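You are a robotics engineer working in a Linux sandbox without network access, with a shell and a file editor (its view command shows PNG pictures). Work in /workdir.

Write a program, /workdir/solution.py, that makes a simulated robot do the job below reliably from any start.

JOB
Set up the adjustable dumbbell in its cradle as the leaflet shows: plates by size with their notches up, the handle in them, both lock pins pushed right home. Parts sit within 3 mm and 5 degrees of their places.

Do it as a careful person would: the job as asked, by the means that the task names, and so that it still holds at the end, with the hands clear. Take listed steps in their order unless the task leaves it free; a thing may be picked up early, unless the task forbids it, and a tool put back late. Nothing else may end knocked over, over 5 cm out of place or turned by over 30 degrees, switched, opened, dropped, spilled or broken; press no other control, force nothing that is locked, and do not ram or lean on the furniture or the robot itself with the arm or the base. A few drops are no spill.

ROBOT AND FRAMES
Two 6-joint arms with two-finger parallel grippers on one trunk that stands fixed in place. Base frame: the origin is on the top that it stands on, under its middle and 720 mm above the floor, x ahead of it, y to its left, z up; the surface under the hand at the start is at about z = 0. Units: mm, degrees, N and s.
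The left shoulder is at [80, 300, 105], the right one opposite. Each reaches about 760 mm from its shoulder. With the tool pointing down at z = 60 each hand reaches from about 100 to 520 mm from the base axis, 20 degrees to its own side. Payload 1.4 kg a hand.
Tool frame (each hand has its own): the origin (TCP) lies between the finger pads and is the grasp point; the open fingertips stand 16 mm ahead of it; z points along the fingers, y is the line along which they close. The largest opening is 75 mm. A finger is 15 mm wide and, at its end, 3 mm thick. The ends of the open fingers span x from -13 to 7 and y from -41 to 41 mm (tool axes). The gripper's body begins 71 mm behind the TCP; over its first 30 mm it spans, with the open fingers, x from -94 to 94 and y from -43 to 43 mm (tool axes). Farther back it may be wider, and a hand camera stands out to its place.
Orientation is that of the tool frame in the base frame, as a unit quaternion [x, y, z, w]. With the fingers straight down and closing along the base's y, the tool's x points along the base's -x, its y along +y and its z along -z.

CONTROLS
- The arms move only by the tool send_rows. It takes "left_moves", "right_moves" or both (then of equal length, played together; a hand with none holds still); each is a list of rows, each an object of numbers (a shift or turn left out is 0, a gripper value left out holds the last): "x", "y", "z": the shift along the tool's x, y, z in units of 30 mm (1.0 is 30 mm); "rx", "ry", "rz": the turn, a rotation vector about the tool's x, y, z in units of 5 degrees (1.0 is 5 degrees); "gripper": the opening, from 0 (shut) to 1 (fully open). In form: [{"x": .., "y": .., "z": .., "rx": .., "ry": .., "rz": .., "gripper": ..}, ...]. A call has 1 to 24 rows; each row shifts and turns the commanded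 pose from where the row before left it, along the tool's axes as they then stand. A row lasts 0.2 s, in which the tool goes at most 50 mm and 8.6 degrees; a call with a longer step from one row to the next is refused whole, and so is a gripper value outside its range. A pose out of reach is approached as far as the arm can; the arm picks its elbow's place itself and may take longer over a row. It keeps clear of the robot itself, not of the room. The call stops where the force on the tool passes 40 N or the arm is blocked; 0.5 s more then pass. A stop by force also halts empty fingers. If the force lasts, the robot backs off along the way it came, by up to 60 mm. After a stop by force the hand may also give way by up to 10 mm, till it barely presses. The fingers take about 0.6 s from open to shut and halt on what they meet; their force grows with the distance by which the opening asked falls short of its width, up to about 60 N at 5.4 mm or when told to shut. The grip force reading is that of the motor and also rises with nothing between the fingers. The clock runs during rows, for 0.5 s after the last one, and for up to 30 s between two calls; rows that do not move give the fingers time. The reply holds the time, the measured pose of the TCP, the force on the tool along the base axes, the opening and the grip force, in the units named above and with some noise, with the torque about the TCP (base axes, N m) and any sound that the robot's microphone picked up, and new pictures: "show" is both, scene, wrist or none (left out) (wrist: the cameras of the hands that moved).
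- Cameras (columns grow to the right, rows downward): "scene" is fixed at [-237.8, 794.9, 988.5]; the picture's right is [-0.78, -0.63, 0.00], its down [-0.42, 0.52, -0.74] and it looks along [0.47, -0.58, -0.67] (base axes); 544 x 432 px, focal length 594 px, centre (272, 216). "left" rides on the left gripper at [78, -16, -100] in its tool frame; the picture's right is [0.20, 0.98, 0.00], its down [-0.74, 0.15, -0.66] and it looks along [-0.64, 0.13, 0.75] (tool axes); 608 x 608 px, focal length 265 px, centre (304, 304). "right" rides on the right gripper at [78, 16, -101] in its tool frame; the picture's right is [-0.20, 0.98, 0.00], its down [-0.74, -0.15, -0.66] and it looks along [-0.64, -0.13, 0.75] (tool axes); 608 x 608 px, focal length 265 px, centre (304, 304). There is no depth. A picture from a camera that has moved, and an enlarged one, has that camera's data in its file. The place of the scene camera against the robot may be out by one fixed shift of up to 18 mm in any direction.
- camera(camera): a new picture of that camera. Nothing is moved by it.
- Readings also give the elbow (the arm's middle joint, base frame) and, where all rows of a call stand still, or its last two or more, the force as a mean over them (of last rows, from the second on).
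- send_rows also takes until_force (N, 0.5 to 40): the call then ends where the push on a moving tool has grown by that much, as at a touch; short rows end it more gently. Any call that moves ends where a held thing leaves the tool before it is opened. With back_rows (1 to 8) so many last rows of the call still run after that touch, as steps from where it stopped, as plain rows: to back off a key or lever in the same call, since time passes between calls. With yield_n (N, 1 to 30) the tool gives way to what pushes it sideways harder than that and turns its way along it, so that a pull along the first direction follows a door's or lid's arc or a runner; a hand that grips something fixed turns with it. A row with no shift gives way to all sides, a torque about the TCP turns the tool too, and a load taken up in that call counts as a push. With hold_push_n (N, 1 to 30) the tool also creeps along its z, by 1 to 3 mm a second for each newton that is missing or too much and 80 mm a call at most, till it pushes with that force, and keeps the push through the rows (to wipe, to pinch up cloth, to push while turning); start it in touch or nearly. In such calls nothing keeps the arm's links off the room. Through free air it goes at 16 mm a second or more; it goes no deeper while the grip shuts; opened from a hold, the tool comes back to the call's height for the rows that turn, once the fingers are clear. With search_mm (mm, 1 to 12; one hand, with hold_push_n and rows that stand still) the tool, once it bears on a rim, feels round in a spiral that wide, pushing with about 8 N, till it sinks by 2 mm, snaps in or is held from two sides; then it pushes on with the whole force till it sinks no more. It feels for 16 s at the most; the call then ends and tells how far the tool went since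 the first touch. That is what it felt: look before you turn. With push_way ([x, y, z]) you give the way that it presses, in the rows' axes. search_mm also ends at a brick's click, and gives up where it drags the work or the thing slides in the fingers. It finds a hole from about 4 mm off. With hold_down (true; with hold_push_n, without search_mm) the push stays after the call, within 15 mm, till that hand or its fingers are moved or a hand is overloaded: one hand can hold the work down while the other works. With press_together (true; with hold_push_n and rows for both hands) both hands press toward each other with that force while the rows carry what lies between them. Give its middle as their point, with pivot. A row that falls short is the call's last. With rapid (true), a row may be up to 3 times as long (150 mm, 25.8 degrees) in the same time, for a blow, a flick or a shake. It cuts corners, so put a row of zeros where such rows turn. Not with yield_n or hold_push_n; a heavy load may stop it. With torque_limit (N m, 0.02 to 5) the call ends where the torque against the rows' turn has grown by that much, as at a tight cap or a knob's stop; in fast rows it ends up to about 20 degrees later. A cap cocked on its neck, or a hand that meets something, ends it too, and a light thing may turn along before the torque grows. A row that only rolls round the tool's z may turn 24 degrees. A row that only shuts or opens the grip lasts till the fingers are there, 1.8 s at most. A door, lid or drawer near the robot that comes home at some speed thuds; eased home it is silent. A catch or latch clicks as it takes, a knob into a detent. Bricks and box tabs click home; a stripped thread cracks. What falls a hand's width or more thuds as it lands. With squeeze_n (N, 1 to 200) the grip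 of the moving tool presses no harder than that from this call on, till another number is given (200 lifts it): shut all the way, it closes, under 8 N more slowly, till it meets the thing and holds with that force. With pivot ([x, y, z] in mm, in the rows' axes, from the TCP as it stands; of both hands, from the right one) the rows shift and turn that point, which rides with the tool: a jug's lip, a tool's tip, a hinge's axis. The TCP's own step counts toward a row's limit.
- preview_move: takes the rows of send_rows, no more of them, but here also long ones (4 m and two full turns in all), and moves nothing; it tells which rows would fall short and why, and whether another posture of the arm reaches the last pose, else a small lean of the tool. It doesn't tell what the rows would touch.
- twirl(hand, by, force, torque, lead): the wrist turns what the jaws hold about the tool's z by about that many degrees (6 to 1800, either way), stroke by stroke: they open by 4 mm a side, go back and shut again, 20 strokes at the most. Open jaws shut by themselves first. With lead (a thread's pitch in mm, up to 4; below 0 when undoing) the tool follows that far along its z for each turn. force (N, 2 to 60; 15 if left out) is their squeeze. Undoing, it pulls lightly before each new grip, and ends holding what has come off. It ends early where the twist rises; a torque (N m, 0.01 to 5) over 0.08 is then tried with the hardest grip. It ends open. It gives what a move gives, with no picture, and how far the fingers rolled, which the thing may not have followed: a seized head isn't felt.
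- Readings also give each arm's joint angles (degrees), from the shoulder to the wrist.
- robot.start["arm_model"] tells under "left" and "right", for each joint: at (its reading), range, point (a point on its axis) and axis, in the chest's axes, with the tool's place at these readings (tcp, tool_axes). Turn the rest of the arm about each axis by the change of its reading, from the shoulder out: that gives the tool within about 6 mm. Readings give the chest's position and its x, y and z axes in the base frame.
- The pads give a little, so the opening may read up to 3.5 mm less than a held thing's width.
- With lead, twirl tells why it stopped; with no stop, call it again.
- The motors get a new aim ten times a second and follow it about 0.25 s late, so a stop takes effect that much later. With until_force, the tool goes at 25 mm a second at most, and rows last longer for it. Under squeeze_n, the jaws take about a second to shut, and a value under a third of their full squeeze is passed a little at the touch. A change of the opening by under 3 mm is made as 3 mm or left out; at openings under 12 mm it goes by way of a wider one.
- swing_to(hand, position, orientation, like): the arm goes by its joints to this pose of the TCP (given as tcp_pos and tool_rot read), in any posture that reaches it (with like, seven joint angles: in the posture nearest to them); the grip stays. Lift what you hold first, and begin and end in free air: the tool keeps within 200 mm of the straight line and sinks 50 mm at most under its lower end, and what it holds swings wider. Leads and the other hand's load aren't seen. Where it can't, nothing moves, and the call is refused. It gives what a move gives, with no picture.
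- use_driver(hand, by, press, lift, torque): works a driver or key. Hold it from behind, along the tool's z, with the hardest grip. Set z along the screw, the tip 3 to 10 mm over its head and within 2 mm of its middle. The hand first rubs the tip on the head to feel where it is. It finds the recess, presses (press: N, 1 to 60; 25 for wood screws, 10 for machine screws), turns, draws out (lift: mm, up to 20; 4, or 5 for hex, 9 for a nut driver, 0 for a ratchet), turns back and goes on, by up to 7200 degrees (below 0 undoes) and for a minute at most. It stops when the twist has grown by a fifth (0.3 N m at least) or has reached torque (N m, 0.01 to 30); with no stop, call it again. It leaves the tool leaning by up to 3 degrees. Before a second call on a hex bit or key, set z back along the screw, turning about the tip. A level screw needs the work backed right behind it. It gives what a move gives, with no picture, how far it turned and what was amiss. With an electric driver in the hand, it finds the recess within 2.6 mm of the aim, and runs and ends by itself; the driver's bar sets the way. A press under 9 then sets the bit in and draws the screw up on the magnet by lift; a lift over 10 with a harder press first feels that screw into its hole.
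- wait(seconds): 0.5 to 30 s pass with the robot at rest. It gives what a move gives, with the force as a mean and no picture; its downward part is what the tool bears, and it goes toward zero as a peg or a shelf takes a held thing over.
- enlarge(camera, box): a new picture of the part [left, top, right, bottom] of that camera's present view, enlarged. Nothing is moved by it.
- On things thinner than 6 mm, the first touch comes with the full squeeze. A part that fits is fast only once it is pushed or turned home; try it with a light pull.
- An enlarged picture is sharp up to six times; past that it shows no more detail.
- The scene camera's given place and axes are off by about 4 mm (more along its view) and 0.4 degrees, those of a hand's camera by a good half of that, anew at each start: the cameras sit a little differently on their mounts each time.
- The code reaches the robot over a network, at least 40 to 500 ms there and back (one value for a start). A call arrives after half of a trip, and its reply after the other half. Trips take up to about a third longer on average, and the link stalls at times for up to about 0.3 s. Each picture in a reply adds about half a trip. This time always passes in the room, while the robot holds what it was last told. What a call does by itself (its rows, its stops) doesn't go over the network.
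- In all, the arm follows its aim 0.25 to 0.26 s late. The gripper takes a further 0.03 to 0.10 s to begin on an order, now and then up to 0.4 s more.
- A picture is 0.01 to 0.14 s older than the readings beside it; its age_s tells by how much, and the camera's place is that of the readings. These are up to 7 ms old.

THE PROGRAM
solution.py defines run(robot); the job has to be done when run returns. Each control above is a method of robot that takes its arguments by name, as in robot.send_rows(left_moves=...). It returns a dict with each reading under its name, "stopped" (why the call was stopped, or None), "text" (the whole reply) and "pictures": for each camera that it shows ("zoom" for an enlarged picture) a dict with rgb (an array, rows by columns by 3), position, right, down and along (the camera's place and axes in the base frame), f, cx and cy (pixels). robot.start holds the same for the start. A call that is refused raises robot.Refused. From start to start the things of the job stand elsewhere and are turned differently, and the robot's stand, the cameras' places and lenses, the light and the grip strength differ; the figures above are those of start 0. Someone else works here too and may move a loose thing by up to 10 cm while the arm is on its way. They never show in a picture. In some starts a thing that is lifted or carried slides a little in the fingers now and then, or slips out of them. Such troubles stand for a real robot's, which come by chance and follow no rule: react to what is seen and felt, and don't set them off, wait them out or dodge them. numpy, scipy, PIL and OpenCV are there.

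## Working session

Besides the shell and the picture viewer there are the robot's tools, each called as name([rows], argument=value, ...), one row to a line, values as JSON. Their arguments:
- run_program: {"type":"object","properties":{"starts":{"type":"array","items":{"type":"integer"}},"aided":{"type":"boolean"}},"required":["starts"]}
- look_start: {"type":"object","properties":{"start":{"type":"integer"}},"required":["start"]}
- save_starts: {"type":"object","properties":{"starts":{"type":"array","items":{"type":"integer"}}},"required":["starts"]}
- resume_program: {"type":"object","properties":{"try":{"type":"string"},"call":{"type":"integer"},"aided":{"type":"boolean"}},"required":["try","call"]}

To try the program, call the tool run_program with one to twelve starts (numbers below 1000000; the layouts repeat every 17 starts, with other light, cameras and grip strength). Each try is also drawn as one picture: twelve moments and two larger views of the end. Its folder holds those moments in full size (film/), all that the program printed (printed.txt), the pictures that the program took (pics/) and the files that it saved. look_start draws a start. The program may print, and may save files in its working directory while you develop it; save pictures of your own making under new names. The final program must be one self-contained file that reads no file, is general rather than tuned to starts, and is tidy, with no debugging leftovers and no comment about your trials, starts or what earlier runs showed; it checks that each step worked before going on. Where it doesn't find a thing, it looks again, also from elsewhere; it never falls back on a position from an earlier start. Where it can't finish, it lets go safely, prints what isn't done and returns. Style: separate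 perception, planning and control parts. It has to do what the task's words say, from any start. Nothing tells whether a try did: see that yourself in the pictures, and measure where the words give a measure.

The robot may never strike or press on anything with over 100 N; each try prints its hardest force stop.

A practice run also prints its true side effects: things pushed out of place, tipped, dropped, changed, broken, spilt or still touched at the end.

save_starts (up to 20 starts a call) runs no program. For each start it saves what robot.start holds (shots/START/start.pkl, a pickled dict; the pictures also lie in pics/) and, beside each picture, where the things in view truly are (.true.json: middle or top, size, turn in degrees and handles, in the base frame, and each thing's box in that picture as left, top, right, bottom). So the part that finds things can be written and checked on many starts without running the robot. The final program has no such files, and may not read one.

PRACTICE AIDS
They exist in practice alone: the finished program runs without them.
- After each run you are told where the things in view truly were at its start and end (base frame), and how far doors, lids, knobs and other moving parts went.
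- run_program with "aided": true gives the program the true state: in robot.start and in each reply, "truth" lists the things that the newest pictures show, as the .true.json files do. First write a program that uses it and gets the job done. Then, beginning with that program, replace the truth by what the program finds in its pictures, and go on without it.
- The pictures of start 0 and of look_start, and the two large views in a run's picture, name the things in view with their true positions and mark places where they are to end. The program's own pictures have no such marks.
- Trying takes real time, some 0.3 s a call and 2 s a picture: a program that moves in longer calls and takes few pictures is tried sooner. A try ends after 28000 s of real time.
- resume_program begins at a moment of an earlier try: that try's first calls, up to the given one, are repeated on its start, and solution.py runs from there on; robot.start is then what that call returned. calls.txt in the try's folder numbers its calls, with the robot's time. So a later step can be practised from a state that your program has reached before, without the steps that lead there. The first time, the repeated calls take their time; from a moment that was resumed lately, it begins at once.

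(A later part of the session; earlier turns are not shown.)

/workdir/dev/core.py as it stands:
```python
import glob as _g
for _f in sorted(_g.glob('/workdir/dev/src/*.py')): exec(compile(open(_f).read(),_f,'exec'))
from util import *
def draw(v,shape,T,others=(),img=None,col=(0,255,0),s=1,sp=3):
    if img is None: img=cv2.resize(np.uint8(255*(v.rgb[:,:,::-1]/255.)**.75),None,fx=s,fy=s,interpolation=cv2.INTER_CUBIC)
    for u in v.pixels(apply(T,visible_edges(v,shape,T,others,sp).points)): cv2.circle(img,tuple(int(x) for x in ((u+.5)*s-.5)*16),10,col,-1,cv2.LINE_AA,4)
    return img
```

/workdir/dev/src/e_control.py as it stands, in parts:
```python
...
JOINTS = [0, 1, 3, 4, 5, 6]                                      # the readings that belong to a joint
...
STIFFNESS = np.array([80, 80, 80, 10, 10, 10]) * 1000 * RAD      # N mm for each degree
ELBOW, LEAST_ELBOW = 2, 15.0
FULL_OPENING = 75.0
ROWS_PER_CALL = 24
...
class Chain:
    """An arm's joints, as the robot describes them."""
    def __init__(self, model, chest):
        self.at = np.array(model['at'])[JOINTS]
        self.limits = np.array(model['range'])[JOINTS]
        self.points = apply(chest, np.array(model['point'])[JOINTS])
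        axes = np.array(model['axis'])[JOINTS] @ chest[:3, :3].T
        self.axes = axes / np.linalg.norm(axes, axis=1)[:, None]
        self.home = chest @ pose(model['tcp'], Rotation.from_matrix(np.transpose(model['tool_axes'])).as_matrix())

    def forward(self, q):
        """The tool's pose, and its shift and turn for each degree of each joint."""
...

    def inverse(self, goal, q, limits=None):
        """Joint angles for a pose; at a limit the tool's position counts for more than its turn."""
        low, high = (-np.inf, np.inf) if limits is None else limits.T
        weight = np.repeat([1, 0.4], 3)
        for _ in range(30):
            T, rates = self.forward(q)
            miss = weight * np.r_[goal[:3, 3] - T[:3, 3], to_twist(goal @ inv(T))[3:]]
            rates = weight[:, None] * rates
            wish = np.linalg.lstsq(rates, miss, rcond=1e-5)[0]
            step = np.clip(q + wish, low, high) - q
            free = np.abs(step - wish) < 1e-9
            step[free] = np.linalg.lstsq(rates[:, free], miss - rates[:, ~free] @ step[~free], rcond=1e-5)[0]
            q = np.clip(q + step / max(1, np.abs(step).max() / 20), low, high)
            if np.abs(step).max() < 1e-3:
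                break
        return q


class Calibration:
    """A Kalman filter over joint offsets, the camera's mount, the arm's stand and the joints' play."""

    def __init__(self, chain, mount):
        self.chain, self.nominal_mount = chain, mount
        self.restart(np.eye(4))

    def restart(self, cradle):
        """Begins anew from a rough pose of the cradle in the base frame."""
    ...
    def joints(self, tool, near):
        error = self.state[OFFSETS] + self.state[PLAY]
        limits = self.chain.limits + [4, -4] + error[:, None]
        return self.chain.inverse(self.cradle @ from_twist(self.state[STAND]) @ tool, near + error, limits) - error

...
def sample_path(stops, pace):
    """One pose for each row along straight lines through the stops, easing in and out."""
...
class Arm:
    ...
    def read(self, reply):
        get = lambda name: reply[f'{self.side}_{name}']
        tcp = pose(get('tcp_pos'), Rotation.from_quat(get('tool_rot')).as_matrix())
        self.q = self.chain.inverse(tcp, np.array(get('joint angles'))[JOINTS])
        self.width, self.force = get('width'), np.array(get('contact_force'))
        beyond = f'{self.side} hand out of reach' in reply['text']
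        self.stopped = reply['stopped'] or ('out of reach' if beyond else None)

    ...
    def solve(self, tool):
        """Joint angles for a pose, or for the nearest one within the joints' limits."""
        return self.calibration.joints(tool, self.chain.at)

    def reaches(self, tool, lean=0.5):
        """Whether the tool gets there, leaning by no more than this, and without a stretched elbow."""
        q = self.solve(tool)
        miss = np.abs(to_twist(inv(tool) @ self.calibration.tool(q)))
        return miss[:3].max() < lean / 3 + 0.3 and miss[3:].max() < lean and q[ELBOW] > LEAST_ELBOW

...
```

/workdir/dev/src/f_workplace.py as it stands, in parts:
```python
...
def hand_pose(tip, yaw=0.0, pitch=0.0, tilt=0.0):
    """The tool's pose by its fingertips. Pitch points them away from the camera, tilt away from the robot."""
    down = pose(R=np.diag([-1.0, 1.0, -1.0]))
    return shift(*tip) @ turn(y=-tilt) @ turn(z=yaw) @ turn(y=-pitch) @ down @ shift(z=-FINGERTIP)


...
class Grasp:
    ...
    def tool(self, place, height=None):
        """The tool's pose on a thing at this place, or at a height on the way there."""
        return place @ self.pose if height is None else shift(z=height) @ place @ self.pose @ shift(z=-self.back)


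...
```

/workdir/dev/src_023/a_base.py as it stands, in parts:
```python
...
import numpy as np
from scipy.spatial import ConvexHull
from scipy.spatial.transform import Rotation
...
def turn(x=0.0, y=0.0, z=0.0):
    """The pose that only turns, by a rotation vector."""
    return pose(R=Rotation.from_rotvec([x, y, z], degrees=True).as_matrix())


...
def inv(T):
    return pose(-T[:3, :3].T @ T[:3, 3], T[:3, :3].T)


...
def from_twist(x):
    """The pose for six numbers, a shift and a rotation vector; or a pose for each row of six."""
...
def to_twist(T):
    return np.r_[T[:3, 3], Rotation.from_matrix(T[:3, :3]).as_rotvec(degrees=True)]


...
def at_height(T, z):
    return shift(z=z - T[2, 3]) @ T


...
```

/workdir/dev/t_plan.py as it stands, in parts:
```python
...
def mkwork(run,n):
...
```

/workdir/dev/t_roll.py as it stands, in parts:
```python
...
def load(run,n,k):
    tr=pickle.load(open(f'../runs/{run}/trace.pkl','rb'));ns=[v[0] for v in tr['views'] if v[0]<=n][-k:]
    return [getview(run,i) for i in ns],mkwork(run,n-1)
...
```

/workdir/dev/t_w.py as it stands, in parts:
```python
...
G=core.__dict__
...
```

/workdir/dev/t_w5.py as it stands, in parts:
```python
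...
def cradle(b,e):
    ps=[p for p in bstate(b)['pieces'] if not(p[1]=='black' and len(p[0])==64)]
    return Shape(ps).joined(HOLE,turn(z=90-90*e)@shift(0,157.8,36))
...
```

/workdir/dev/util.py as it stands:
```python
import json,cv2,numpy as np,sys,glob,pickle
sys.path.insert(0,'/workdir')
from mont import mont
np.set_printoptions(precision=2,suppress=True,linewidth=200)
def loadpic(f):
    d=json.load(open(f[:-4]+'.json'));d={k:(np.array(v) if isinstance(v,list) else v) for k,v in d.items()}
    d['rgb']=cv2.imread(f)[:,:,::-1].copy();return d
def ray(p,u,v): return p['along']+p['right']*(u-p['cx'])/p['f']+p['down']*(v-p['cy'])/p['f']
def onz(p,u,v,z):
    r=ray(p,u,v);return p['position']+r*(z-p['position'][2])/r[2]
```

```bash
cd /workdir/dev; cat dbg.py cfg.py x_drop.py trace.py q.py summ.sh lg.sh; echo ----; cat t_plan.py t_cov2.py; ls ../runs | tail -30
```

```text
import pickle,time as _time
np.set_printoptions(precision=2,suppress=True,linewidth=220)
LOG=open('log.txt','w')
def log(*a): print(*a,file=LOG,flush=True)
_N=[0]
def snap(view,bodies,tag='',s=1):
    img=cv2.resize(np.uint8(255*(view.rgb[:,:,::-1]/255.)**.7),None,fx=s,fy=s,interpolation=cv2.INTER_CUBIC)
    for k,(sh,T) in enumerate(bodies):
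        col=[(0,255,0),(0,255,255),(255,0,255)][min(k,2)]
        for u in view.pixels(apply(T,visible_edges(view,sh,T,bodies[:k]+bodies[k+1:],4).points)): cv2.circle(img,tuple(int(x) for x in ((u+.5)*s-.5)*16),9,col,-1,cv2.LINE_AA,4)
    _N[0]+=1;cv2.putText(img,tag,(4,600*s),0,.5,(0,255,255));cv2.imwrite('s%03d.jpg'%_N[0],img,[1,92])
def tw(T): return to_twist(T)
def truths(reply,name):
    t=reply.get('truth') or []
    if isinstance(t,dict): t=t.get('things',[])
    return [x for x in t if name in x['name']]
class Rec:
    """records calls"""
    def __init__(s,robot):
        s.r=robot;s.start=robot.start;s.Refused=robot.Refused;s.calls=[];s.last=robot.start;s.truth=robot.start.get('truth');s.n=0
    def __getattr__(s,name):
        f=getattr(s.r,name)
        def g(**k):
            o=f(**k);s.n+=1;s.last=o
            if o.get('pictures'): s.truth=o.get('truth')
            s.calls.append((s.n,name,k,{a:b for a,b in o.items() if a not in('pictures','text')},s.note));return o
        return g
    note=None
    def save(s): pickle.dump((s.calls,{a:b for a,b in s.start.items() if a!='pictures'}),open('calls.pkl','wb'))
    def near(s,name,p):
        t=truths({'truth':s.truth},name)
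        if not t: return None
        t=min(t,key=lambda t:np.linalg.norm(np.subtract(t['centre'],p)));return t
def full_start(robot):
    st=dict(robot.start);st['pictures']=dict(st.get('pictures') or {})
    for h in('left','right'):
        if h not in st['pictures']: st['pictures'][h]=robot.camera(camera=h)['pictures'][h]
    robot.start=st
RESUME=None; STOP_AT=lambda k:'right end' in k; DROP=lambda n:False
# dev only: fault injection. Scenarios are popped from /workdir/dev/queue
import random as _rd,os as _os
SC={}
for _f in sorted(_os.listdir('/workdir/dev/queue')):
    try: _os.rename('/workdir/dev/queue/'+_f,'/workdir/dev/queue_done/'+_f)
    except OSError: continue
    SC=eval(open('/workdir/dev/queue_done/'+_f).read());break
log('SCENARIO',SC)
def _hit(s,what):
    for k,v in SC.items():
        if k in s.name and v[0]==what and not getattr(s,'hit',0): s.hit=1;return v[1:] or (0,)
def _letgo(s,op):
    log('DROP',robot.n,tw(s.thing.pose).round());s.arm.grip(op);robot.wait(seconds=1)
    h=s.work.hold;s.work.hold=None;s.arm.bear();s.work.lose(h.thing,'was dropped on purpose')
def _patch(C,op):
    lift,fetch=C.lift,C.fetch
    def lift2(s):
        a=_hit(s,'drop')
        if not a: return lift(s)
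        here=s.thing.pose
        s.work.carry(shift(z=min(25,a[0][2]))@here,shift(*a[0][:3])@here@turn(*a[0][3:]),pace=20 if C is PlateFitting else 12);_letgo(s,op)
    def fetch2(s):
        a=_hit(s,'believe')
        if a: s.thing.pose=shift(*a[0][:3])@s.thing.pose@turn(*a[0][3:]);s.thing.strayed=a[1]
        return fetch(s)
    put=C.put_in
    def put2(s):
        a=_hit(s,'late')
        if a:
            if C is PinFitting: s.measure()
            else: s.work.carry(at_height(shift(*a[0][:3])@s.place,s.thing.pose[2,3]),pace=15)
            s.work.carry(shift(*a[0][:3])@s.place@turn(*a[0][3:]),pace=15);_letgo(s,op)
        return put(s)
    C.lift,C.fetch,C.put_in=lift2,fetch2,put2
_patch(PlateFitting,16);_patch(HandleFitting,40);_patch(PinFitting,34)
# dev-only tracing
import time as _time,traceback as _tb
_run=run;_t0=_time.time();TR={}
def _wrap(o,name,after):
    f=getattr(o,name) if not isinstance(o,dict) else o[name]
    def g(*a,**k):
        r=f(*a,**k);after(r,*a,**k);return r
    if isinstance(o,dict): o[name]=g
    else: setattr(o,name,g)
NAMES={'red':'small','blue':'medium','black':'large','orange':'dumbbell handle','yellow':'lock pin'}
def _C():
    if 'C' not in TR:
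        b=inv(TR['work'].arms[1].calibration.base)[:3,3]
        if b[0]<100: return np.zeros(3)
        TR['C']=np.array([350,min((-20,-70,-120),key=lambda y:abs(y-b[1])),0.])
    return TR['C']
def _truth(shape,T):
    col=shape.pieces[0][1]
    if col not in NAMES or not robot.truth: return ''
    p=apply(T,[0,-37,0]) if col=='yellow' else T[:3,3]
    t=robot.near(NAMES[col],p+_C())
    return '' if not t else 'true-est %s y%s t%s'%((np.subtract(t['centre'],_C())-p).round(1),t.get('yaw'),t.get('tilt'))
_loc=locate
def locate(view,shape,*a,**k):
    f=_loc(view,shape,*a,**k);TR['fit']=f;TR['tried']=shape.pieces[0][1]=='grey';return f
def _sight(f,view,shape,guess,*a,**k):
    log('  sight',robot.n,shape.pieces[0][1],'%.2f'%f.support,f.count,tw(f.pose).round(1),_truth(shape,f.pose))
    TR['views'][-1][3].append((shape.pieces[0][1],f.pose,f.support))
_wrap(globals(),'sight',_sight)
def _look(v,a,*z): TR['views'].append([robot.n,a.side,(v.pose,a.width,a.calibration.mount),[]])
_wrap(Arm,'look',_look)
def _ori(r,a,v,*x,**k):
    log('  orient',robot.n,a.side[0],'%.2f'%TR['fit'].support,TR['fit'].count,'' if r else 'FAILED') if r or TR.pop('tried',0) else None;TR['tried']=0;TR['views'][-1][2]=(v.pose,a.width,a.calibration.mount)
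_wrap(Arm,'orient',_ori)
def _mv(ok,a,*s,**k):
    g=s[-1];log('  go',robot.n,a.side[0],g[:3,3].round(),'err',np.r_[a.tool[:3,3]-g[:3,3],tw(a.tool@inv(g))[3:]].round(1),'F',a.force,'w',a.width,'' if ok else 'STOPPED %s q %s'%(a.stopped,a.q.round()))
    if not ok: log(robot.last['text'][:300])
    for l in robot.last['text'].split('\n'):
        if 'sound' in l or 'heard' in l: log('   ',l)
_wrap(Arm,'move',_mv)
_wrap(Arm,'grip',lambda r,a,o,*x,**k:log('  grip',robot.n,o,a.width,[l for l in robot.last['text'].split('\n') if 'sound' in l or 'heard' in l] or ''))
_wrap(globals(),'find_all',lambda r,v,kind,*a:log(' found',kind.name,[tw(T).round().tolist() for T in r]))
def _stray(r,views,kind,near,known): log(' stray',robot.n,kind.name,len(views),None if r is None else (tw(r).round(1),'normal',r[:3,1].round(2),'up',r[:3,2].round(2),_truth(kind.shape,r)))
_wrap(globals(),'find_stray',_stray)
_wrap(Workplace,'plan_rest',lambda r,w,a,t,gs,rs:log(' plan',len(gs),'grasp',tw(r[0].pose).round(),r[0].width,'tool',tw(r[0].tool(t.pose)).round(),'rest',tw(r[1]).round()))
_att=attempt
def attempt(rb,action):
    step=action.__self__;work=TR['work']
    key=getattr(step,'name','clear')+('' if action.__name__!='put_aside' else ' abandon')
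    if TR.get('skip') and key!=TR['skip']: return True
    if TR.get('skip') and TR.get('thing') is not None: step.thing=TR['thing'];work.hold and setattr(work.hold,'grasp',step.grasp)
    TR['skip']=None
    if STOP_AT and STOP_AT(key): raise Halt()
    def st():
        log('==',key,'call',robot.n,'t',robot.last.get('time'),'real %.0f'%(_time.time()-_t0))
        TR['states'][robot.n]=(key,_dump(work,step));TR['step']=step
        try: action()
        except Trouble as t: log('TROUBLE',robot.n,t);raise
    return _att(rb,st)
class Halt(Exception): pass
def _dump(w,step):
    h=w.hold;al=w.loose+w.lost;t=getattr(step,'thing',None)
    return pickle.dumps(dict(arms={e:(a.calibration.state,a.calibration.cov,a.calibration.nominal_mount,a.calibration.cradle,a.aim,a.bias,a.load) for e,a in w.arms.items()},
      pieces=w.cradle.pieces,loose=[(t.kind.name,t.pose,t.strayed,t in w.lost) for t in al],holders=[T for _,T in w.holders],thing=al.index(t) if t in al else None,busy=[a.side for a in w.busy],hold=h and (h.arm.side,al.index(h.thing),h.inhand)))
_init=Workplace.__init__
def _winit(w,r):
    _init(w,r);TR['work']=w
    if RESUME:
        key,d=pickle.load(open('/workdir/runs/%s/trace.pkl'%RESUME[0],'rb'))['states'][RESUME[1]];d=pickle.loads(d);TR['skip']=key;robot.n=RESUME[1]
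        if not isinstance(key,str):
            TR['skip']='seat a %s plate in slot %d of the %s end'%(key[1][0],key[1][2]+1,SIDE_NAMES[key[1][1]]) if key[0]=='seat_plate' else 'lay the handle in the plates' if key[0]=='seat_handle' else 'push the %s lock pin home'%SIDE_NAMES[key[1][0]]
            d['holders']=[at_height(levelled(T),0) for n,T in d['loose'] if 'plate' in n];d['loose']=[(n,T,False,False) for n,T in d['loose']];d['thing']=None
        for e,x in d['arms'].items():
            a=w.arms[e];c=a.calibration;c.state,c.cov,c.nominal_mount,c.cradle,a.aim,a.bias,a.load=x
        K={k.name:k for k in [HANDLE,PIN,*PLATES.values()]};A={a.side:a for a in w.arms.values()}
        w.cradle=Shape(d['pieces']);w.busy={A[s] for s in d['busy']};w.holders=[(RACK_CELL,T) for T in d['holders']];al=[]
        for n,T,s,l in d['loose']:
            t=Thing(K[n],T);t.strayed=s;al.append(t);(w.lost if l else w.loose).append(t)
        TR['thing']=None if d['thing'] is None else al[d['thing']]
        if d['hold']:
            s,k,H=d['hold'][:3];w.hold=Hold(A[s],al[k],Grasp(None,0,0));w.hold.inhand=H
Workplace.__init__=_winit
def run(r):
    global robot
    robot=Rec(r);TR.update(views=[],states={})
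    if RESUME: full_start(robot);robot.n=0
    try: _run(robot)
    except Halt: print('halted')
    except Exception: log(_tb.format_exc());raise
    finally:
        robot.save();pickle.dump(dict(views=TR['views'],states=TR['states']),open('trace.pkl','wb'))
        for a in TR['work'].arms.values(): log('cal',a.calibration.state[:18].round(1))
        log('END calls',robot.n,'t',robot.last.get('time'),'real %.0f'%(_time.time()-_t0))
import sys,os,glob
for f in glob.glob('/workdir/dev/queue*/*'): os.remove(f)
for k,s in enumerate(sys.argv[1:]): eval(s);open('/workdir/dev/queue/%02d'%k,'w').write(s)
#!/bin/bash
for d in ../runs/$1_*; do echo "$(basename $d): $(grep -h '^END' $d/log.txt) | $(grep -h TROUBLE $d/log.txt | cut -c9-70 | head -${2:-6} | tr '\n' ';') $(grep -c Traceback $d/log.txt | grep -v '^0')"; done
#!/bin/bash
grep -h "^SCEN\|TROUBLE\|^ plan\|^ stray\|^DROP\|STOPPED" ../runs/$1/log.txt | grep -v "on purpose" | sed -e 's/array(//g; s/  */ /g; s/\[ /[/g; s/stopped in row.*limit at/F/; s/(the readings.*one//; s/.normal., //; s/ of the left//g' | cut -c1-${2:-175} | uniq | head -${3:-40}
----
from show import *
import time
def mkwork(run,n):
    calls,st=pickle.load(open(f'../runs/{run}/calls.pkl','rb'));key,d=state_at(run,n+1)
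    w=object.__new__(Workplace);w.arms={};w.hold=None;w.lost=[];w.busy=set()
    for e,x in d['arms'].items():
        a=object.__new__(Arm);a.sign=e;a.side=SIDE_NAMES[e];a.chain=Chain(st['arm_model'][a.side],pose(st['chest position'],np.transpose(st['chest axes'])))
        a.calibration=c=Calibration(a.chain,x[2]);c.state,c.cov,c.nominal_mount,c.cradle=x[:4];w.arms[e]=a;a.width=75
        a.q=a.solve(hand_pose((-20,e*170,230),-60*e,55,20))
    K={k.name:k for k in [HANDLE,PIN,*PLATES.values()]}
    w.cradle=Shape(d['pieces']);w.holders=[(RACK_CELL,T) for T in d['holders']];w.loose=[]
    for nm,T,s,l in d['loose']:
        t=Thing(K[nm],T);t.strayed=s;(w.lost if l else w.loose).append(t)
    return w
def desc(f,g):
    k=f.other_grasps.index(g)
    return ('face',list(product((27, 19), (10, -15, 35), (0, 180), range(45, 360, 45)))[k]) if k<84 else ('prong',list(product((35, 20, 0, 55, 72, 88, -20), (1, -1), (0,1), (1, -1)))[k-84])
if __name__=='__main__':
    for run,n,T in(('022_start114',39,from_twist([112.1,116.2,5,-29.6,-109.9,107.1])),('022_start113',50,from_twist([106.4,207.3,62,-17,0,0]))):
        w=mkwork(run,n);t=[t for t in w.loose if t.strayed][0];t.pose=T;f=PlateFitting(w,'red',1,5);a=w.arms[1];t0=time.time()
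        print([(x.kind.colour,x.pose[:3,3].round()) for x in w.loose])
        R=[(w.room(a,t,g,t.pose),desc(f,g)) for g in f.other_grasps];print(time.time()-t0)
        for r in sorted(R,reverse=True)[:8]: print('  ',round(r[0],1),r[1])
        t0=time.time()
        try: g,rest=w.plan_regrasp(a,t,f.other_grasps,f.rests());print(desc(f,g),to_twist(rest).round(),time.time()-t0)
        except Trouble as e: print(e,time.time()-t0)
    g=f.other_grasps[84];print('tool z in plate',g.pose[:3,2],'tool x',g.pose[:3,0],'tip',apply(g.pose,[0,0,16]))
from t_cov import *
def info(g):
    return 'face' if g.width==10 else 'ring%d'%(0 if abs(g.pose[0,1])>.99 else 180 if abs(g.pose[2,1])>.99 else 135)
def setleaf(T):
    S=Shape([(apply(T,LEAF.corners),'table')]);Workplace.obstacles.__globals__['LEAFLET_ROOM']=S
if __name__=='__main__':
    from collections import Counter
    N=int(sys.argv[2]);C=Counter();t0=time.time()
    for seed in range(N):
        w,f,t=sample(seed,sys.argv[1]);a=w.arms[f.side];int(sys.argv[3]) and setleaf(w.leaflet)
        R={}
        for g in f.other_grasps: R[info(g)]=max(R.get(info(g),-99),w.room(a,t,g,t.pose))
        C['any']+=max(R.values())>1;C['basic']+=max(R['face'],R['ring0'])>1;C['any-2']+=max(R.values())>-2
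        if max(R.values())<=1: print(seed,t.kind.colour,len(w.loose),t.pose[:3,3].round(),'up',t.pose[:3,2].round(1),{k:round(v,1) for k,v in R.items()},w.leaflet[:2,3].round())
    print(C,len(f.other_grasps),time.time()-t0)
026_start308
027_start311
027_start312
027_start313
027_start314
027_start315
027_start316
027_start317
027_start318
028_start302
029_start401
029_start402
029_start403
029_start404
029_start405
029_start406
029_start407
029_start408
029_start409
029_start410
029_start411
029_start412
030_start421
030_start422
030_start423
030_start424
030_start425
030_start426
030_start427
030_start428
```

```bash
cd /workdir/dev; export OMP_NUM_THREADS=1; cat show.py | head -40; cat > t_q.py <<'E'
import pickle,glob,numpy as np,sys
np.set_printoptions(precision=0,suppress=True,linewidth=200)
for d in sorted(glob.glob('../runs/%s_*'%sys.argv[1])):
    calls,st=pickle.load(open(d+'/calls.pkl','rb'))
    Q=np.array([np.array(c[3][s+'_joint angles'])[[0,1,3,4,5,6]] for c in calls for s in('left','right') if s+'_joint angles' in c[3]])
    print(d[-12:],Q.min(0),Q.max(0))
E
python3 -W ignore t_q.py 029; python3 -W ignore t_q.py 030; for s in 421 422 423 424 425 426 427 428; do echo "--- $s"; ./lg.sh 030_start$s 170 14; done
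```

```text
"""show.py run cols scale crop call..."""
from core import *
import re,os
KIND={k.colour:k for k in[HANDLE,PIN,*PLATES.values()]}
def getview(run,n):
    tr=pickle.load(open(f'../runs/{run}/trace.pkl','rb'));fs=[f for f in sorted(glob.glob(f'../runs/{run}/pics/*.png'),key=lambda f:int(os.path.basename(f).split('_')[0])) if re.search(r'(left|right|zoom).*png',f)]
    fs=fs[len(fs)-len(tr['views']):];k=[v[0] for v in tr['views']].index(n);_,side,(P,w,M),fits=tr['views'][k]
    v=View(loadpic(fs[k]));v.pose=P;v.add_hand(inv(M),w);v.fits=fits;v.file=fs[k];v.doubt=spread(.7,.15);v.mount=M;v.width=w;return v
if __name__=='__main__':
    run=sys.argv[1];cols=int(sys.argv[2]);s=float(sys.argv[3]);crop=eval(sys.argv[4]);ims=[]
    for n in sys.argv[5:]:
        v=getview(run,int(n));im=cv2.resize(np.uint8(255*(v.rgb[:,:,::-1]/255.)**.7),None,fx=s,fy=s,interpolation=cv2.INTER_CUBIC)
        if v.fits:
            c,T,_=max(v.fits,key=lambda f:f[2]);draw(v,KIND[c].shape,inv(v.pose)@T,img=im,s=s)
        im=im[int(crop[1]*s):int(crop[3]*s),int(crop[0]*s):int(crop[2]*s)].copy();cv2.putText(im,n,(4,16),0,.55,(0,255,255));ims.append(im)
    ims+=[ims[0]*0]*(-len(ims)%cols);cv2.imwrite('/tmp/a.png',np.vstack([np.hstack(ims[k:k+cols]) for k in range(0,len(ims),cols)]))
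_TR={}
def truth_at(run,n):
    if run not in _TR: _TR[run]=pickle.load(open(f'../runs/{run}/calls.pkl','rb'))[0]
    t=[c for c in _TR[run] if c[0]==n][0][3]['truth'];return t['things'] if isinstance(t,dict) else t
def state_at(run,n):
    st=pickle.load(open(f'../runs/{run}/trace.pkl','rb'))['states'];k=max(k for k in st if k<n);return st[k][0],pickle.loads(st[k][1])
def resized(v,s):
    p=dict(rgb=cv2.resize(v.rgb,None,fx=s,fy=s,interpolation=cv2.INTER_AREA),position=v.reported[:3,3],right=v.reported[:3,0],down=v.reported[:3,1],along=v.reported[:3,2]);s=p['rgb'].shape[0]/v.rgb.shape[0]
    p.update(f=v.f*s,cx=(v.centre[0]+.5)*s,cy=(v.centre[1]+.5)*s);w=View(p);w.pose,w.doubt,w.fits=v.pose,v.doubt,v.fits;w.add_hand(inv(v.mount),v.width);return w
029_start401 [-49. -40.  53.  29.  48. -83.] [ 77.  26. 133.  84. 114.  95.]
029_start402 [-59. -30.  38.  15.  26. -81.] [ 79.  39. 150.  85. 118. 115.]
029_start403 [-49. -40.  52.  28.  47. -87.] [ 81.  26. 134.  84. 115.  91.]
029_start404 [-52. -42.  51.  28.  46. -84.] [ 77.  28. 133.  85. 114.  94.]
029_start405 [-51. -40.  52.  30.  44. -87.] [ 86.  28. 132.  85. 111.  92.]
029_start406 [-50. -39.  53.  29.  44. -84.] [ 85.  26. 132.  84. 112.  94.]
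029_start407 [-51. -40.  53.  10.  45. -85.] [ 70.  28. 145.  85. 113.  93.]
029_start408 [-51. -39.  53.  31.  43. -85.] [ 76.  27. 130.  85. 111.  94.]
029_start409 [-53. -42.  53.  29.  45. -82.] [ 78.  26. 132.  85. 112.  96.]
029_start410 [-57. -34.  46.  22.  32. -71.] [ 60.  29. 141.  85. 116. 106.]
029_start411 [-49. -42.  53.  27.  46. -83.] [ 71.  26. 134.  84. 114.  95.]
029_start412 [-14. -51.  52.  -0.  45. -95.] [ 94.  33. 158.  86. 125.  57.]
030_start421 [ -33.  -41.   27.   13.   38. -114.] [ 89.  50. 147.  85. 121.  58.]
030_start422 [  -0.  -53.   70.   10.   44. -115.] [ 58.  26. 158.  85. 139.  44.]
030_start423 [ -35.  -53.   56.    9.   40. -113.] [ 89.  28. 159.  84. 127. 114.]
030_start424 [-35. -55.  66.   9.  34. -88.] [ 98.  26. 159.  84. 124.  88.]
030_start425 [ -7. -50.  34.   5.   8. -49.] [ 43.  66. 158.  85. 117.  61.]
030_start426 [  -4.  -42.   17.   29.   44. -110.] [ 84.  64. 130.  86. 172. 115.]
030_start427 [-35. -42.  47.   7.  31. -61.] [ 62.  31. 154.  84. 126. 108.]
030_start428 [ -34.  -56.   38.    8.   40. -112.] [ 51.  50. 160.  85. 124. 111.]
--- 421
SCENARIO {'6': ('drop', (6, 4, 80, 3, -8, 0)), '5': ('drop', (-6, 7, 60, 0, 10, 0))}
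DROP 31 [112. 185. 119. 3. -8. -1.]
 stray 39 red plate 3 ([147.9, 116.5, 5.3, -70.1, 68. , -67.4]), [-0. , 0.01, -1. ]), 'up', [1. , 0.04, -0. ]), 'true-est [-1.9 1.5 -0.3] y14.0 t90')
 plan 1 grasp [26. -13. 3. -54. 54. 78.] 28.0 tool [151. 91. 18. -3. 160. 1.] rest [-130. 160. 5. -42. -101. 101.]
 plan 25 grasp [-26. 13. 16. 94. 94. -49.] 28.0 tool [-160. 171. 18. -148. -61. -47.] rest [-10. 265. 40. 0. 0. 0.]
DROP 115 [100. 303. 105. -1. 10. 0.]
 stray 123 red plate 3 None
 stray 125 red plate 4 None
 stray 127 red plate 5 ([-14.5, 221.3, 6.1, -76.5, -54.4, 53.1]), [-0. , 0.03, -1. ]), 'up', [-0.94, 0.35, 0.01]), 'true-est [-0.5 0.7 -1.1] y174.0 t90')
 plan 4 grasp [26. -13. 17. -94. -94. -49.] 28.0 tool [-21. 251. 19. 27. 143. -6.] rest [-10. 265. 40. 0. 0. 180.]
--- 422
SCENARIO {'6': ('believe', (0, 0, 0, 0, 180, 0), True), '5': ('believe', (70, 40, 0, 0, 0, 20), False)}
 plan 1 grasp [27. 0. -29. 0. -40. 0.] 10.0 tool [79. 180. 73. 1. 140. -0.] rest [-10. 265. 40. -113. -25. -113.]
 plan 18 grasp [-40. 0. -3. 0. 80. 0.] 10.0 tool [-9. 262. 80. -37. 166. 3.] rest [-10. 265. 40. 0. 45. 0.]
 plan 15 grasp [-30. 0. 26. 0. 125. 0.] 10.0 tool [-11. 265. 80. 0. 170. 0.] rest [-10. 265. 40. 0. 0. 0.]
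TROUBLE 99 there is no way to take the red plate and put it down
--- 423
SCENARIO {'6': ('late', (0, -4, 40, 0, 12, 0)), '5': ('late', (0, 0, 9, 0, 14, 0))}
DROP 33 [-1. 150. 100. 0. 12. -0.]
 stray 41 red plate 3 ([5.5, 208.2, 10.6, 61.9, 76.9, 66.5]), [0.01, 0.13, 0.99]), 'up', [1. , 0.08, -0.02]), 'true-est [-0.5 -0.2 -0.6] y90.0 t91')
 plan 1 grasp [26. 13. -1. 43. 43. -82.] 28.0 tool [2. 235. 20. -9. 146. -8.] rest [-130. 160. 5. 85. -35. -35.]
 plan 25 grasp [-26. 13. 16. 94. 94. -49.] 28.0 tool [-160. 167. 18. -148. -61. -47.] rest [-10. 265. 40. 0. 0. 0.]
 go 68 l [-165. 165. 23.] err [-3.1 -6. 78.1 -0.3 -4.5 -1.7] F [-0.7 0.5 6.3] w 41.8 STOPPED F 46 N  q [87. 6. 121. 78. 121. -41.]
TROUBLE 68 the left arm did not get there (F 46 N )
 plan 24 grasp [26. 13. 17. 94. -94. 49.] 28.0 tool [-126. 130. 15. -54. 135. 16.] rest [-10. 265. 40. 0. 0. 25.]
TROUBLE 74 the red plate is not where it was
 stray 81 red plate 3 ([-131.5, 162.2, 11.4, 79.4, -30.4, -41.8]), [0.15, 0.03, 0.99]), 'up', [-0.72, -0.68, 0.13]), 'true-est [-0.5 -0.2 -6.4] y82.0 t90')
 plan 22 grasp [-26. 13. 17. 94. -94. 49.] 28.0 tool [-160. 170. 28. -55. 145. 20.] rest [-10. 265. 40. 0. 0. 0.]
TROUBLE 85 the red plate is not where it was
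 stray 92 red plate 3 ([-132.5, 162.1, 9.9, 81. , -32.5, -42.5]), [0.12, 0. , 0.99]), 'up', [-0.74, -0.66, 0.09]), 'true-est [0.5 -0.1 -4.9] y82.0 t90')
 plan 21 grasp [26. 12. 19. 101. -101. 42.] 28.0 tool [-128. 130. 21. -49. 134. 23.] rest [-10. 265. 40. 0. 0. 25.]
--- 424
SCENARIO {'6': ('believe', (0, 0, 0, 0, 90, 0), True), '5': ('late', (4, 3, 70, 0, -10, 0))}
 plan 1 grasp [-29. 0. -27. 0. 50. 0.] 10.0 tool [80. 180. 73. 1. 140. -0.] rest [-10. 265. 40. 0. 90. 0.]
 plan 16 grasp [-40. 0. -3. 0. 80. 0.] 10.0 tool [-6. 264. 80. 0. 170. 0.] rest [-10. 265. 40. 0. 45. 0.]
 plan 15 grasp [-30. 0. 26. 0. 125. 0.] 10.0 tool [-10. 263. 80. 0. 170. 0.] rest [-10. 265. 40. 0. 0. 0.]
TROUBLE 70 the red plate is not where it was
 stray 77 red plate 3 ([-4.5, 262.3, 40.1, -1.6, -44.9, -1.8]), [0.04, 1. , -0.01]), 'up', [-0.71, 0.04, 0.71]), 'true-est [-1.5 0.7 -0.1] y-92.0 t45')
 plan 20 grasp [26. 0. 30. -0. -145. -0.] 10.0 tool [-7. 263. 80. 3. 170. -1.] rest [-130. 160. 40. 0. 0. 180.]
DROP 134 [2. 143. 131. -0. -9. 0.]
 stray 142 red plate 3 ([-43.2, 91.4, 51.5, -79.4, -52.4, 48.9]), [0.03, 0.02, -1. ]), 'up', [-0.91, 0.42, -0.02]), 'true-est [1.2 -0.4 -0.5] y74.0 t90')
 plan 13 grasp [-26. -13. 17. -94. -94. -49.] 28.0 tool [-70. 75. 63. 32. 141. -8.] rest [-10. 265. 40. -0. -0. -155.]
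--- 425
SCENARIO {'6': ('drop', (-8, -6, 70, 0, -15, 0)), '5': ('drop', (8, -6, 90, 2, -10, 0))}
DROP 31 [95. 176. 109. 0. -14. -0.]
 stray 39 red plate 3 ([160.6, 179.9, 42.1, 2.7, 36.7, -1. ]), [0.03, 1. , 0.04]), 'up', [0.6 , -0.05, 0.8 ]), 'true-est [-0.6 -0.9 -0.1] y-92.0 t80')
 plan 2 grasp [-30. 0. 26. 0. 125. 0.] 10.0 tool [152. 179. 81. 3. 162. 3.] rest [-10. 265. 40. 0. 0. 0.]
 go 50 l [153. 179. 225.] err [25.7 -13.2 -167.2 -85.1 30.8 9.8] F [-4.2 -0.8 2.7] w 9.6 STOPPED F 61 N  q [-2. 66. 55. 55. 8. 31.]
TROUBLE 51 the left arm did not get there (F 61 N )
 plan 1 grasp [-30. 0. 28. 0. 125. -0.] 10.0 tool [179. 166. 58. 29. -125. 107.] rest [-10. 265. 40. 0. 0. 0.]
 plan 1 grasp [-46. 0. 15. -0. 115. 0.] 10.0 tool [-13. 148. 150. -0. 160. -1.] rest [-10. 265. 40. 0. 45. 0.]
TROUBLE 85 the red plate has its notch elsewhere
 plan 15 grasp [-30. 0. 26. 0. 125. 0.] 10.0 tool [-9. 265. 80. 0. 170. 0.] rest [-10. 265. 40. 0. 0. 0.]
DROP 136 [104. 285. 130. 2. -9. 2.]
 stray 144 red plate 3 ([333.1, 282.7, 41.4, 4.7, -139.8, 4.5]), [-0.08, 1. , -0.04]), 'up', [-0.64, -0.08, -0.76]), 'true-est [-0.1 -0.7 -1.4] y-84.0 t0')
TROUBLE 144 the red plate lies where the hand has no room
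 stray 150 red plate 3 ([336.3, 282.2, 40.1, -0.8, 0.1, 5.1]), [-0.09, 1. , -0.01]), 'up', [0. , 0.01, 1. ]), 'true-est [-3.3 -0.2 -0.1] y-84.0 t0')
--- 426
SCENARIO {'6': ('drop', (0, -7, 100, 0, -12, 0)), '5': ('late', (50, 80, 110, 0, -6, 0))}
DROP 31 [108. 174. 142. -0. -12. -1.]
 stray 39 red plate 3 ([167.1, 165.7, 17.6, 60.9, 112.8, 98.4]), [0.32, 0. , 0.95]), 'up', [0.67, 0.71, -0.23]), 'true-est [-1.1 1.3 -0.6] y0.0 t102')
 stray 39 blue plate 3 None
 stray 41 blue plate 4 None
 stray 43 blue plate 5 ([104.3, 374.8, 53.8, 6.1, 0.2, 5.7]), [-0.1 , 0.99, 0.11]), 'up', [0.01, -0.11, 0.99]), 'true-est [0.7 -4.8 -2.8] y-90.0 t0')
 plan 1 grasp [26. 13. -1. 43. 43. -82.] 28.0 tool [153. 183. 36. -57. 152. 29.] rest [-130. 160. 5. 85. -35. -35.]
 go 55 l [148. 184. 178.] err [39.9 -37.1 -9. 62.4 -9. -34.8] F [-2.1 2.3 -2.9] w 28.8 STOPPED out of reach q [38. 62. 30. 77. 172. 27.]
TROUBLE 56 the left arm did not get there (out of reach)
 plan 1 grasp [27. 12. -7. 43. 43. -82.] 28.0 tool [188. 147. 169. 6. 107. 78.] rest [-130. 160. 5. 85. -35. -35.]
 go 58 l [-106. 146. 62.] err [294.1 -2.6 147. 14.5 -88.7 122.3] F [-0.2 -0.1 -3.6] w 28.8 STOPPED out of reach q [38. 66. 12. 83. 171. 11.]
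TROUBLE 59 the left arm did not get there (out of reach)
 plan 1 grasp [27. 12. -7. 43. 43. -82.] 28.0 tool [188. 144. 209. 15. 109. 82.] rest [-130. 160. 5. 85. -35. -35.]
 plan 24 grasp [-26. 13. 16. 94. 94. -49.] 28.0 tool [-160. 167. 18. -148. -61. -47.] rest [-10. 265. 40. 0. 0. 0.]
--- 427
SCENARIO {'6': ('late', (40, 20, 100, 0, -10, 0)), '5': ('late', (10, -8, 60, 0, 0, 0))}
DROP 35 [37. 175. 162. 0. -10. 0.]
 stray 43 red plate 3 ([106.6, 196.4, 53.3, -21.3, 89.1, -21.3]), [-0. , 0.89, -0.46]), 'up', [1. , -0. , -0.02]), 'true-est [-0.6 0.6 1.7] y-90.0 t90')
 plan 14 grasp [-40. 0. -3. 0. 80. 0.] 10.0 tool [104. 215. 89. -4. 166. -40.] rest [-10. 265. 40. 0. 45. 0.]
TROUBLE 54 the red plate was missed by the grip
 stray 61 red plate 3 ([106. , 197.6, 53. , -21.5, 88.7, -21.1]), [-0.01, 0.89, -0.46]), 'up', [1. , 0. , -0.01]), 'true-est [-0. -0.6 2. ] y-90.0 t90')
 plan 13 grasp [-40. 0. -3. 0. 80. 0.] 10.0 tool [104. 216. 88. -4. 166. -40.] rest [-10. 265. 40. 0. 45. 0.]
TROUBLE 72 the red plate was missed by the grip
 stray 79 red plate 3 ([106.4, 193.2, 54.1, -15.8, 89.7, -16.1]), [0. , 0.94, -0.35]), 'up', [1. , -0.01, -0.01]), 'true-est [-0.4 -0.2 0.9] y-90.0 t90')
 plan 10 grasp [-39. 0. -7. 0. 65. 0.] 10.0 tool [100. 207. 90. -6. 154. -27.] rest [-10. 265. 40. 0. 90. 0.]
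TROUBLE 83 the red plate is not where it was
 stray 90 red plate 3 ([109.3, 178.1, 42.4, -0.4, 90.4, -0.5]), [0. , 1. , -0.01]), 'up', [1. , -0. , -0.01]), 'true-est [-1.3 1.9 2.6] y-90.0 t90')
 plan 1 grasp [-29. 0. -27. 0. 50. 0.] 10.0 tool [82. 178. 72. -0. 140. -1.] rest [-10. 265. 40. 0. 90. 0.]
 plan 16 grasp [-40. 0. -3. 0. 80. 0.] 10.0 tool [-9. 266. 80. 0. 170. 0.] rest [-10. 265. 40. 0. 45. 0.]
--- 428
SCENARIO {'6': ('drop', (3, 6, 50, -3, -5, 0)), '5': ('drop', (-3, -8, 100, 0, -20, 0))}
DROP 31 [110. 186. 90. -3. -4. -2.]
 stray 39 red plate 3 ([149. , 110.2, 5.2, -24. , 114.6, -114.1]), [-0., 0., -1.]), 'up', [0.4 , -0.92, -0. ]), 'true-est [-2. 1.8 -0.2] y-49.0 t90')
 plan 3 grasp [24. -13. -11. -96. -62. -8.] 31.5 tool [123. 110. 18. -84. 123. 27.] rest [-10. 265. 40. 69. -0. 166.]
 plan 15 grasp [-30. 0. 26. 0. 125. 0.] 10.0 tool [-14. 264. 80. 0. 170. -0.] rest [-10. 265. 40. 0. 0. 0.]
DROP 112 [97. 287. 142. 0. -20. 0.]
 stray 120 red plate 3 ([38.2, 328.7, 40.2, -31.6, -84.8, -12.2]), [0.46, 0.86, -0.22]), 'up', [-0.88, 0.47, -0. ]), 'true-est [-1.2 -2.7 -0.2] y-118.0 t90')
 plan 6 grasp [26. 0. 30. -0. -145. -0.] 10.0 tool [14. 348. 66. 24. 124. -30.] rest [-10. 265. 40. -0. -0. -155.]
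```

```bash
cd /workdir/dev; export OMP_NUM_THREADS=1; cat core.py | head -20; cat > t_ik.py <<'E'
from t_plan import *
for run,n,a0,z in (('030_start425',39,[152,179,81,3,162,3],225),('030_start426',39,[153,183,36,-57,152,29],178)):
    w=mkwork(run,n);a=w.arms[1];T0=from_twist(a0);q=a.solve(T0);print(run,q.round(),a.chain.limits.T)
    for T in sample_path([T0,at_height(T0,z)],12):
        q=a.calibration.joints(T,q);F=a.calibration.tool(q);print(T[2,3].round(),q.round(),np.r_[F[:3,3]-T[:3,3],to_twist(F@inv(T))[3:]].round(1),np.linalg.svd(a.chain.forward(q)[1])[1][-1].round(3))
E
python3 -W ignore t_ik.py
```

```text
import glob as _g
for _f in sorted(_g.glob('/workdir/dev/src/*.py')): exec(compile(open(_f).read(),_f,'exec'))
from util import *
def draw(v,shape,T,others=(),img=None,col=(0,255,0),s=1,sp=3):
    if img is None: img=cv2.resize(np.uint8(255*(v.rgb[:,:,::-1]/255.)**.75),None,fx=s,fy=s,interpolation=cv2.INTER_CUBIC)
    for u in v.pixels(apply(T,visible_edges(v,shape,T,others,sp).points)): cv2.circle(img,tuple(int(x) for x in ((u+.5)*s-.5)*16),10,col,-1,cv2.LINE_AA,4)
    return img
030_start425 [18. 41. 59. 66. 96. 17.] [[-148.  -88.    2.  -88.    2. -118.]
 [ 173.  118.  175.   88.  178.  118.]]
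86.0 [18. 41. 57. 67. 96. 17.] [-0.  0. -0. -0. -0. -0.] 0.29
97.0 [18. 42. 54. 70. 96. 17.] [-0.  0. -0. -0.  0. -0.] 0.275
107.0 [18. 42. 51. 73. 96. 17.] [-0.  0. -0. -0.  0.  0.] 0.257
118.0 [18. 43. 47. 76. 96. 17.] [-0.  0.  0. -0. -0. -0.] 0.236
128.0 [18. 44. 42. 79. 96. 17.] [-0. -0.  0. -0. -0.  0.] 0.209
139.0 [18. 46. 36. 83. 96. 17.] [ 0.  0.  0. -0. -0.  0.] 0.172
149.0 [18. 46. 35. 84. 96. 17.] [-0.   0.  -0.  -0.4 -1.2 -0.1] 0.164
160.0 [18. 44. 35. 84. 96. 17.] [-0.1  0.  -0.1 -0.8 -2.6 -0.2] 0.161
171.0 [18. 43. 34. 84. 96. 16.] [-0.1  0.  -0.1 -1.2 -4.  -0.4] 0.157
181.0 [ 39.  70.  17.  77. 174.  22.] [ 43.6 -48.6 -21.2  61.3 -39.7   9.3] 0.008
192.0 [ 24.  54.  15.  84. 109.  -2.] [ 44.2 -17.7  -5.6  14.9 -15.1 -18. ] 0.006
202.0 [ 26.  46.  21.  84. 109.   1.] [ 17.6 -28.2  20.7  12.8 -17.4 -17. ] 0.054
213.0 [ 30.  40.  46.  76. 121.  16.] [ -7.5 -25.3 -44.1  20.7 -13.9  -4.6] 0.216
221.0 [ -2. 113.   6.  84.   6.  11.] [ -11.9  -15.6 -352.1  -86.2   38.8   13.5] 0.018
224.0 [ -1. 114.   6.  84.   6.  11.] [ -16.7  -21.8 -360.   -85.9   39.9   13.3] 0.018
225.0 [ -1. 114.   6.  84.   6.  11.] [ -16.7  -21.9 -360.9  -85.9   39.9   13.3] 0.018
030_start426 [ 20.  56.  42.  84. 112.  67.] [[-148.  -88.    2.  -88.    2. -118.]
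 [ 173.  118.  175.   88.  178.  118.]]
42.0 [ 20.  55.  42.  84. 112.  67.] [-0.   0.  -0.  -0.3 -0.6 -0.2] 0.199
53.0 [ 20.  54.  42.  84. 112.  66.] [-0.   0.  -0.  -0.7 -1.6 -0.6] 0.202
64.0 [ 20.  52.  42.  84. 112.  66.] [-0.1  0.  -0.1 -1.1 -2.7 -1. ] 0.204
75.0 [ 20.  50.  43.  84. 112.  65.] [-0.1  0.1 -0.1 -1.5 -3.8 -1.5] 0.205
86.0 [ 20.  49.  43.  84. 112.  65.] [-0.1  0.1 -0.1 -1.9 -4.9 -1.9] 0.206
98.0 [ 21.  48.  43.  84. 112.  65.] [-0.1  0.1 -0.1 -2.3 -6.1 -2.4] 0.206
109.0 [ 21.  46.  43.  84. 112.  64.] [-0.1  0.1 -0.2 -2.7 -7.3 -2.8] 0.206
120.0 [ 21.  45.  43.  84. 112.  64.] [-0.2  0.1 -0.2 -3.1 -8.5 -3.3] 0.204
131.0 [17. 50. 29. 84. 96. 24.] [ 19.2   0.8   4.8 -11.4  -1.5 -39.5] 0.117
142.0 [ 19.  51.  25.  84. 102.  24.] [ 29.4  -5.2   5.8  -5.2  -4.6 -40.4] 0.082
154.0 [18. 50. 23. 81. 94.  5.] [ 41.3  -8.1   9.9  -6.1  -5.6 -59.2] 0.073
165.0 [ 37.  70.  14.  84. 174.  28.] [ 42.9 -37.6   5.3  63.4 -11.7 -32.7] 0.001
173.0 [ 41.  84.  21.  70. 163.  58.] [  47.4  -99.1 -202.1   43.7  -25.6  -24.3] 0.03
177.0 [ 25.  53.  18.  83. 120.  23.] [ 40.5 -19.    2.5  11.  -10.5 -41.5] 0.031
178.0 [ 38.  58.  28.  67. 174.  46.] [ 54.4 -57.8  24.1  49.9 -37.8 -15.4] 0.026
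```

```bash
cd /workdir/dev; export OMP_NUM_THREADS=1; cp -r src src_030; python3 - <<'E'
import re
p='src/e_control.py';s=open(p).read()
old=s[s.index("    def inverse(self, goal, q, limits=None):"):s.index("class Calibration:")]
new='''    def inverse(self, goal, q, limits=None):
        """Joint angles for a pose; at a limit the tool's position counts for more than its turn."""
        low, high = (-np.inf, np.inf) if limits is None else limits.T
        weight = np.repeat([1, 0.4], 3)
        for _ in range(40):
            T, rates = self.forward(q)
            miss = weight * np.r_[goal[:3, 3] - T[:3, 3], to_twist(goal @ inv(T))[3:]]
            damping = np.eye(6) * np.sqrt(0.05 * np.linalg.norm(miss[:3]) + 0.005 * np.linalg.norm(miss[3:]))
            step = lsq_linear(np.r_[weight[:, None] * rates, damping], np.r_[miss, np.zeros(6)],
                              (low - q, high - q), 'bvls').x
            q = q + step / max(1, np.abs(step).max() / 20)
            if np.abs(step).max() < 1e-3:
                break
        return q


'''
s=s.replace(old,new)
s=s.replace("""        self.limits = np.array(model['range'])[JOINTS]
""","""        self.limits = np.array(model['range'], float)[JOINTS]
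        self.limits[ELBOW, 0] = LEAST_ELBOW
""")
s=s.replace("ELBOW, LEAST_ELBOW = 2, 15.0\n","ELBOW, LEAST_ELBOW = 2, 22.0                                     # a stretched arm is hard to steer\n")
s=s.replace('''"""Whether the tool gets there, leaning by no more than this, and without a stretched elbow."""
        q = self.solve(tool)
        miss = np.abs(to_twist(inv(tool) @ self.calibration.tool(q)))
        return miss[:3].max() < lean / 3 + 0.3 and miss[3:].max() < lean and q[ELBOW] > LEAST_ELBOW''','''"""Whether the tool gets there, leaning by no more than this."""
        miss = np.abs(to_twist(inv(tool) @ self.calibration.tool(self.solve(tool))))
        return miss[:3].max() < lean / 3 + 0.3 and miss[3:].max() < lean''')
open(p,'w').write(s)
p='src/a_base.py';s=open(p).read()
s=s.replace("from scipy.spatial import ConvexHull","from scipy.optimize import lsq_linear\nfrom scipy.spatial import ConvexHull");open(p,'w').write(s)
E
python3 -W ignore t_ik.py
cat > t_ik2.py <<'E'
from t_plan import *
s=open('src_030/e_control.py').read();G=dict(globals());exec(s[:s.index('class Calibration')],G);old=G['Chain'].inverse
w=mkwork('030_start425',39);a=w.arms[1];rng=np.random.default_rng(0);c=a.chain;L=c.limits+[4,-4]
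R=[];t=[0,0]
for k in range(400):
    T=a.calibration.cradle@hand_pose((rng.uniform(-200,200),rng.uniform(0,400),rng.uniform(0,220)),rng.uniform(-120,120),rng.uniform(-35,60),rng.uniform(-20,20))
    r=[]
    for j,f in enumerate((old,Chain.inverse)):
        t0=time.time();q=f(c,T,c.at,L);t[j]+=time.time()-t0;F=c.forward(q)[0];r.append(np.linalg.norm(np.r_[F[:3,3]-T[:3,3],.4*to_twist(F@inv(T))[3:]]))
    R.append(r)
R=np.array(R);print(t,(R<.01).sum(0),((R[:,0]<R[:,1]-.05)).sum(),(R[:,1]<R[:,0]-.05).sum(),R.max(0));print(R[R[:,0]<R[:,1]-.05])
E
python3 -W ignore t_ik2.py
```

```text
030_start425 [18. 41. 59. 66. 96. 17.] [[-148.  -88.   22.  -88.    2. -118.]
 [ 173.  118.  175.   88.  178.  118.]]
86.0 [18. 41. 57. 67. 96. 17.] [-0.  0. -0. -0. -0. -0.] 0.29
97.0 [18. 42. 54. 70. 96. 17.] [-0.  0. -0. -0. -0. -0.] 0.275
107.0 [18. 42. 51. 73. 96. 17.] [-0.  0. -0. -0. -0. -0.] 0.257
118.0 [18. 43. 47. 76. 96. 17.] [-0.  0. -0. -0. -0. -0.] 0.236
128.0 [18. 44. 42. 79. 96. 17.] [-0.  0. -0. -0. -0. -0.] 0.209
139.0 [18. 46. 36. 83. 96. 17.] [-0.  0. -0. -0. -0. -0.] 0.172
149.0 [18. 46. 35. 84. 96. 17.] [-0.   0.  -0.  -0.4 -1.2 -0.1] 0.164
160.0 [18. 44. 35. 84. 96. 17.] [-0.1  0.  -0.1 -0.8 -2.6 -0.2] 0.161
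171.0 [18. 43. 34. 84. 96. 16.] [-0.1  0.  -0.1 -1.2 -4.  -0.4] 0.157
181.0 [18. 42. 34. 84. 96. 16.] [-0.1  0.  -0.1 -1.7 -5.5 -0.5] 0.153
192.0 [18. 41. 33. 84. 96. 16.] [-0.1  0.1 -0.2 -2.1 -7.  -0.7] 0.148
202.0 [18. 41. 32. 84. 96. 16.] [-0.2  0.1 -0.2 -2.5 -8.6 -0.8] 0.142
213.0 [18. 40. 32. 84. 96. 16.] [ -0.2   0.1  -0.3  -3.  -10.1  -0.9] 0.136
221.0 [18. 39. 31. 84. 96. 16.] [ -0.2   0.1  -0.3  -3.3 -11.3  -1. ] 0.131
224.0 [18. 39. 31. 84. 96. 16.] [ -0.2   0.1  -0.3  -3.5 -11.8  -1.1] 0.128
225.0 [18. 39. 31. 84. 96. 16.] [ -0.2   0.1  -0.3  -3.5 -12.   -1.1] 0.128
030_start426 [ 20.  56.  42.  84. 112.  67.] [[-148.  -88.   22.  -88.    2. -118.]
 [ 173.  118.  175.   88.  178.  118.]]
42.0 [ 20.  55.  42.  84. 112.  67.] [-0.   0.  -0.  -0.3 -0.6 -0.2] 0.199
53.0 [ 20.  54.  42.  84. 112.  66.] [-0.   0.  -0.  -0.7 -1.6 -0.6] 0.202
64.0 [ 20.  52.  42.  84. 112.  66.] [-0.1  0.  -0.1 -1.1 -2.7 -1. ] 0.204
75.0 [ 20.  50.  43.  84. 112.  65.] [-0.1  0.1 -0.1 -1.5 -3.8 -1.5] 0.205
86.0 [ 20.  49.  43.  84. 112.  65.] [-0.1  0.1 -0.1 -1.9 -4.9 -1.9] 0.206
98.0 [ 21.  48.  43.  84. 112.  65.] [-0.1  0.1 -0.1 -2.3 -6.1 -2.4] 0.206
109.0 [ 21.  46.  43.  84. 112.  64.] [-0.1  0.1 -0.2 -2.7 -7.3 -2.8] 0.206
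120.0 [ 21.  45.  43.  84. 112.  64.] [-0.2  0.1 -0.2 -3.1 -8.5 -3.3] 0.204
131.0 [ 21.  44.  42.  84. 113.  63.] [-0.2  0.1 -0.2 -3.5 -9.8 -3.8] 0.203
142.0 [ 21.  42.  42.  84. 113.  62.] [ -0.2   0.1  -0.3  -3.8 -11.2  -4.3] 0.2
154.0 [ 21.  41.  41.  84. 113.  62.] [ -0.2   0.2  -0.3  -4.1 -12.5  -4.8] 0.197
165.0 [ 21.  40.  41.  84. 113.  61.] [ -0.2   0.2  -0.3  -4.5 -13.9  -5.4] 0.194
173.0 [ 21.  39.  40.  84. 113.  61.] [ -0.2   0.2  -0.4  -4.7 -15.   -5.8] 0.19
177.0 [ 21.  39.  40.  84. 113.  61.] [ -0.3   0.2  -0.4  -4.8 -15.5  -5.9] 0.189
178.0 [ 21.  39.  40.  84. 113.  61.] [ -0.3   0.2  -0.4  -4.8 -15.6  -6. ] 0.188
[1.107334852218628, 1.6748900413513184] [193 193] 0 92 [463.22  26.26]
[]
```

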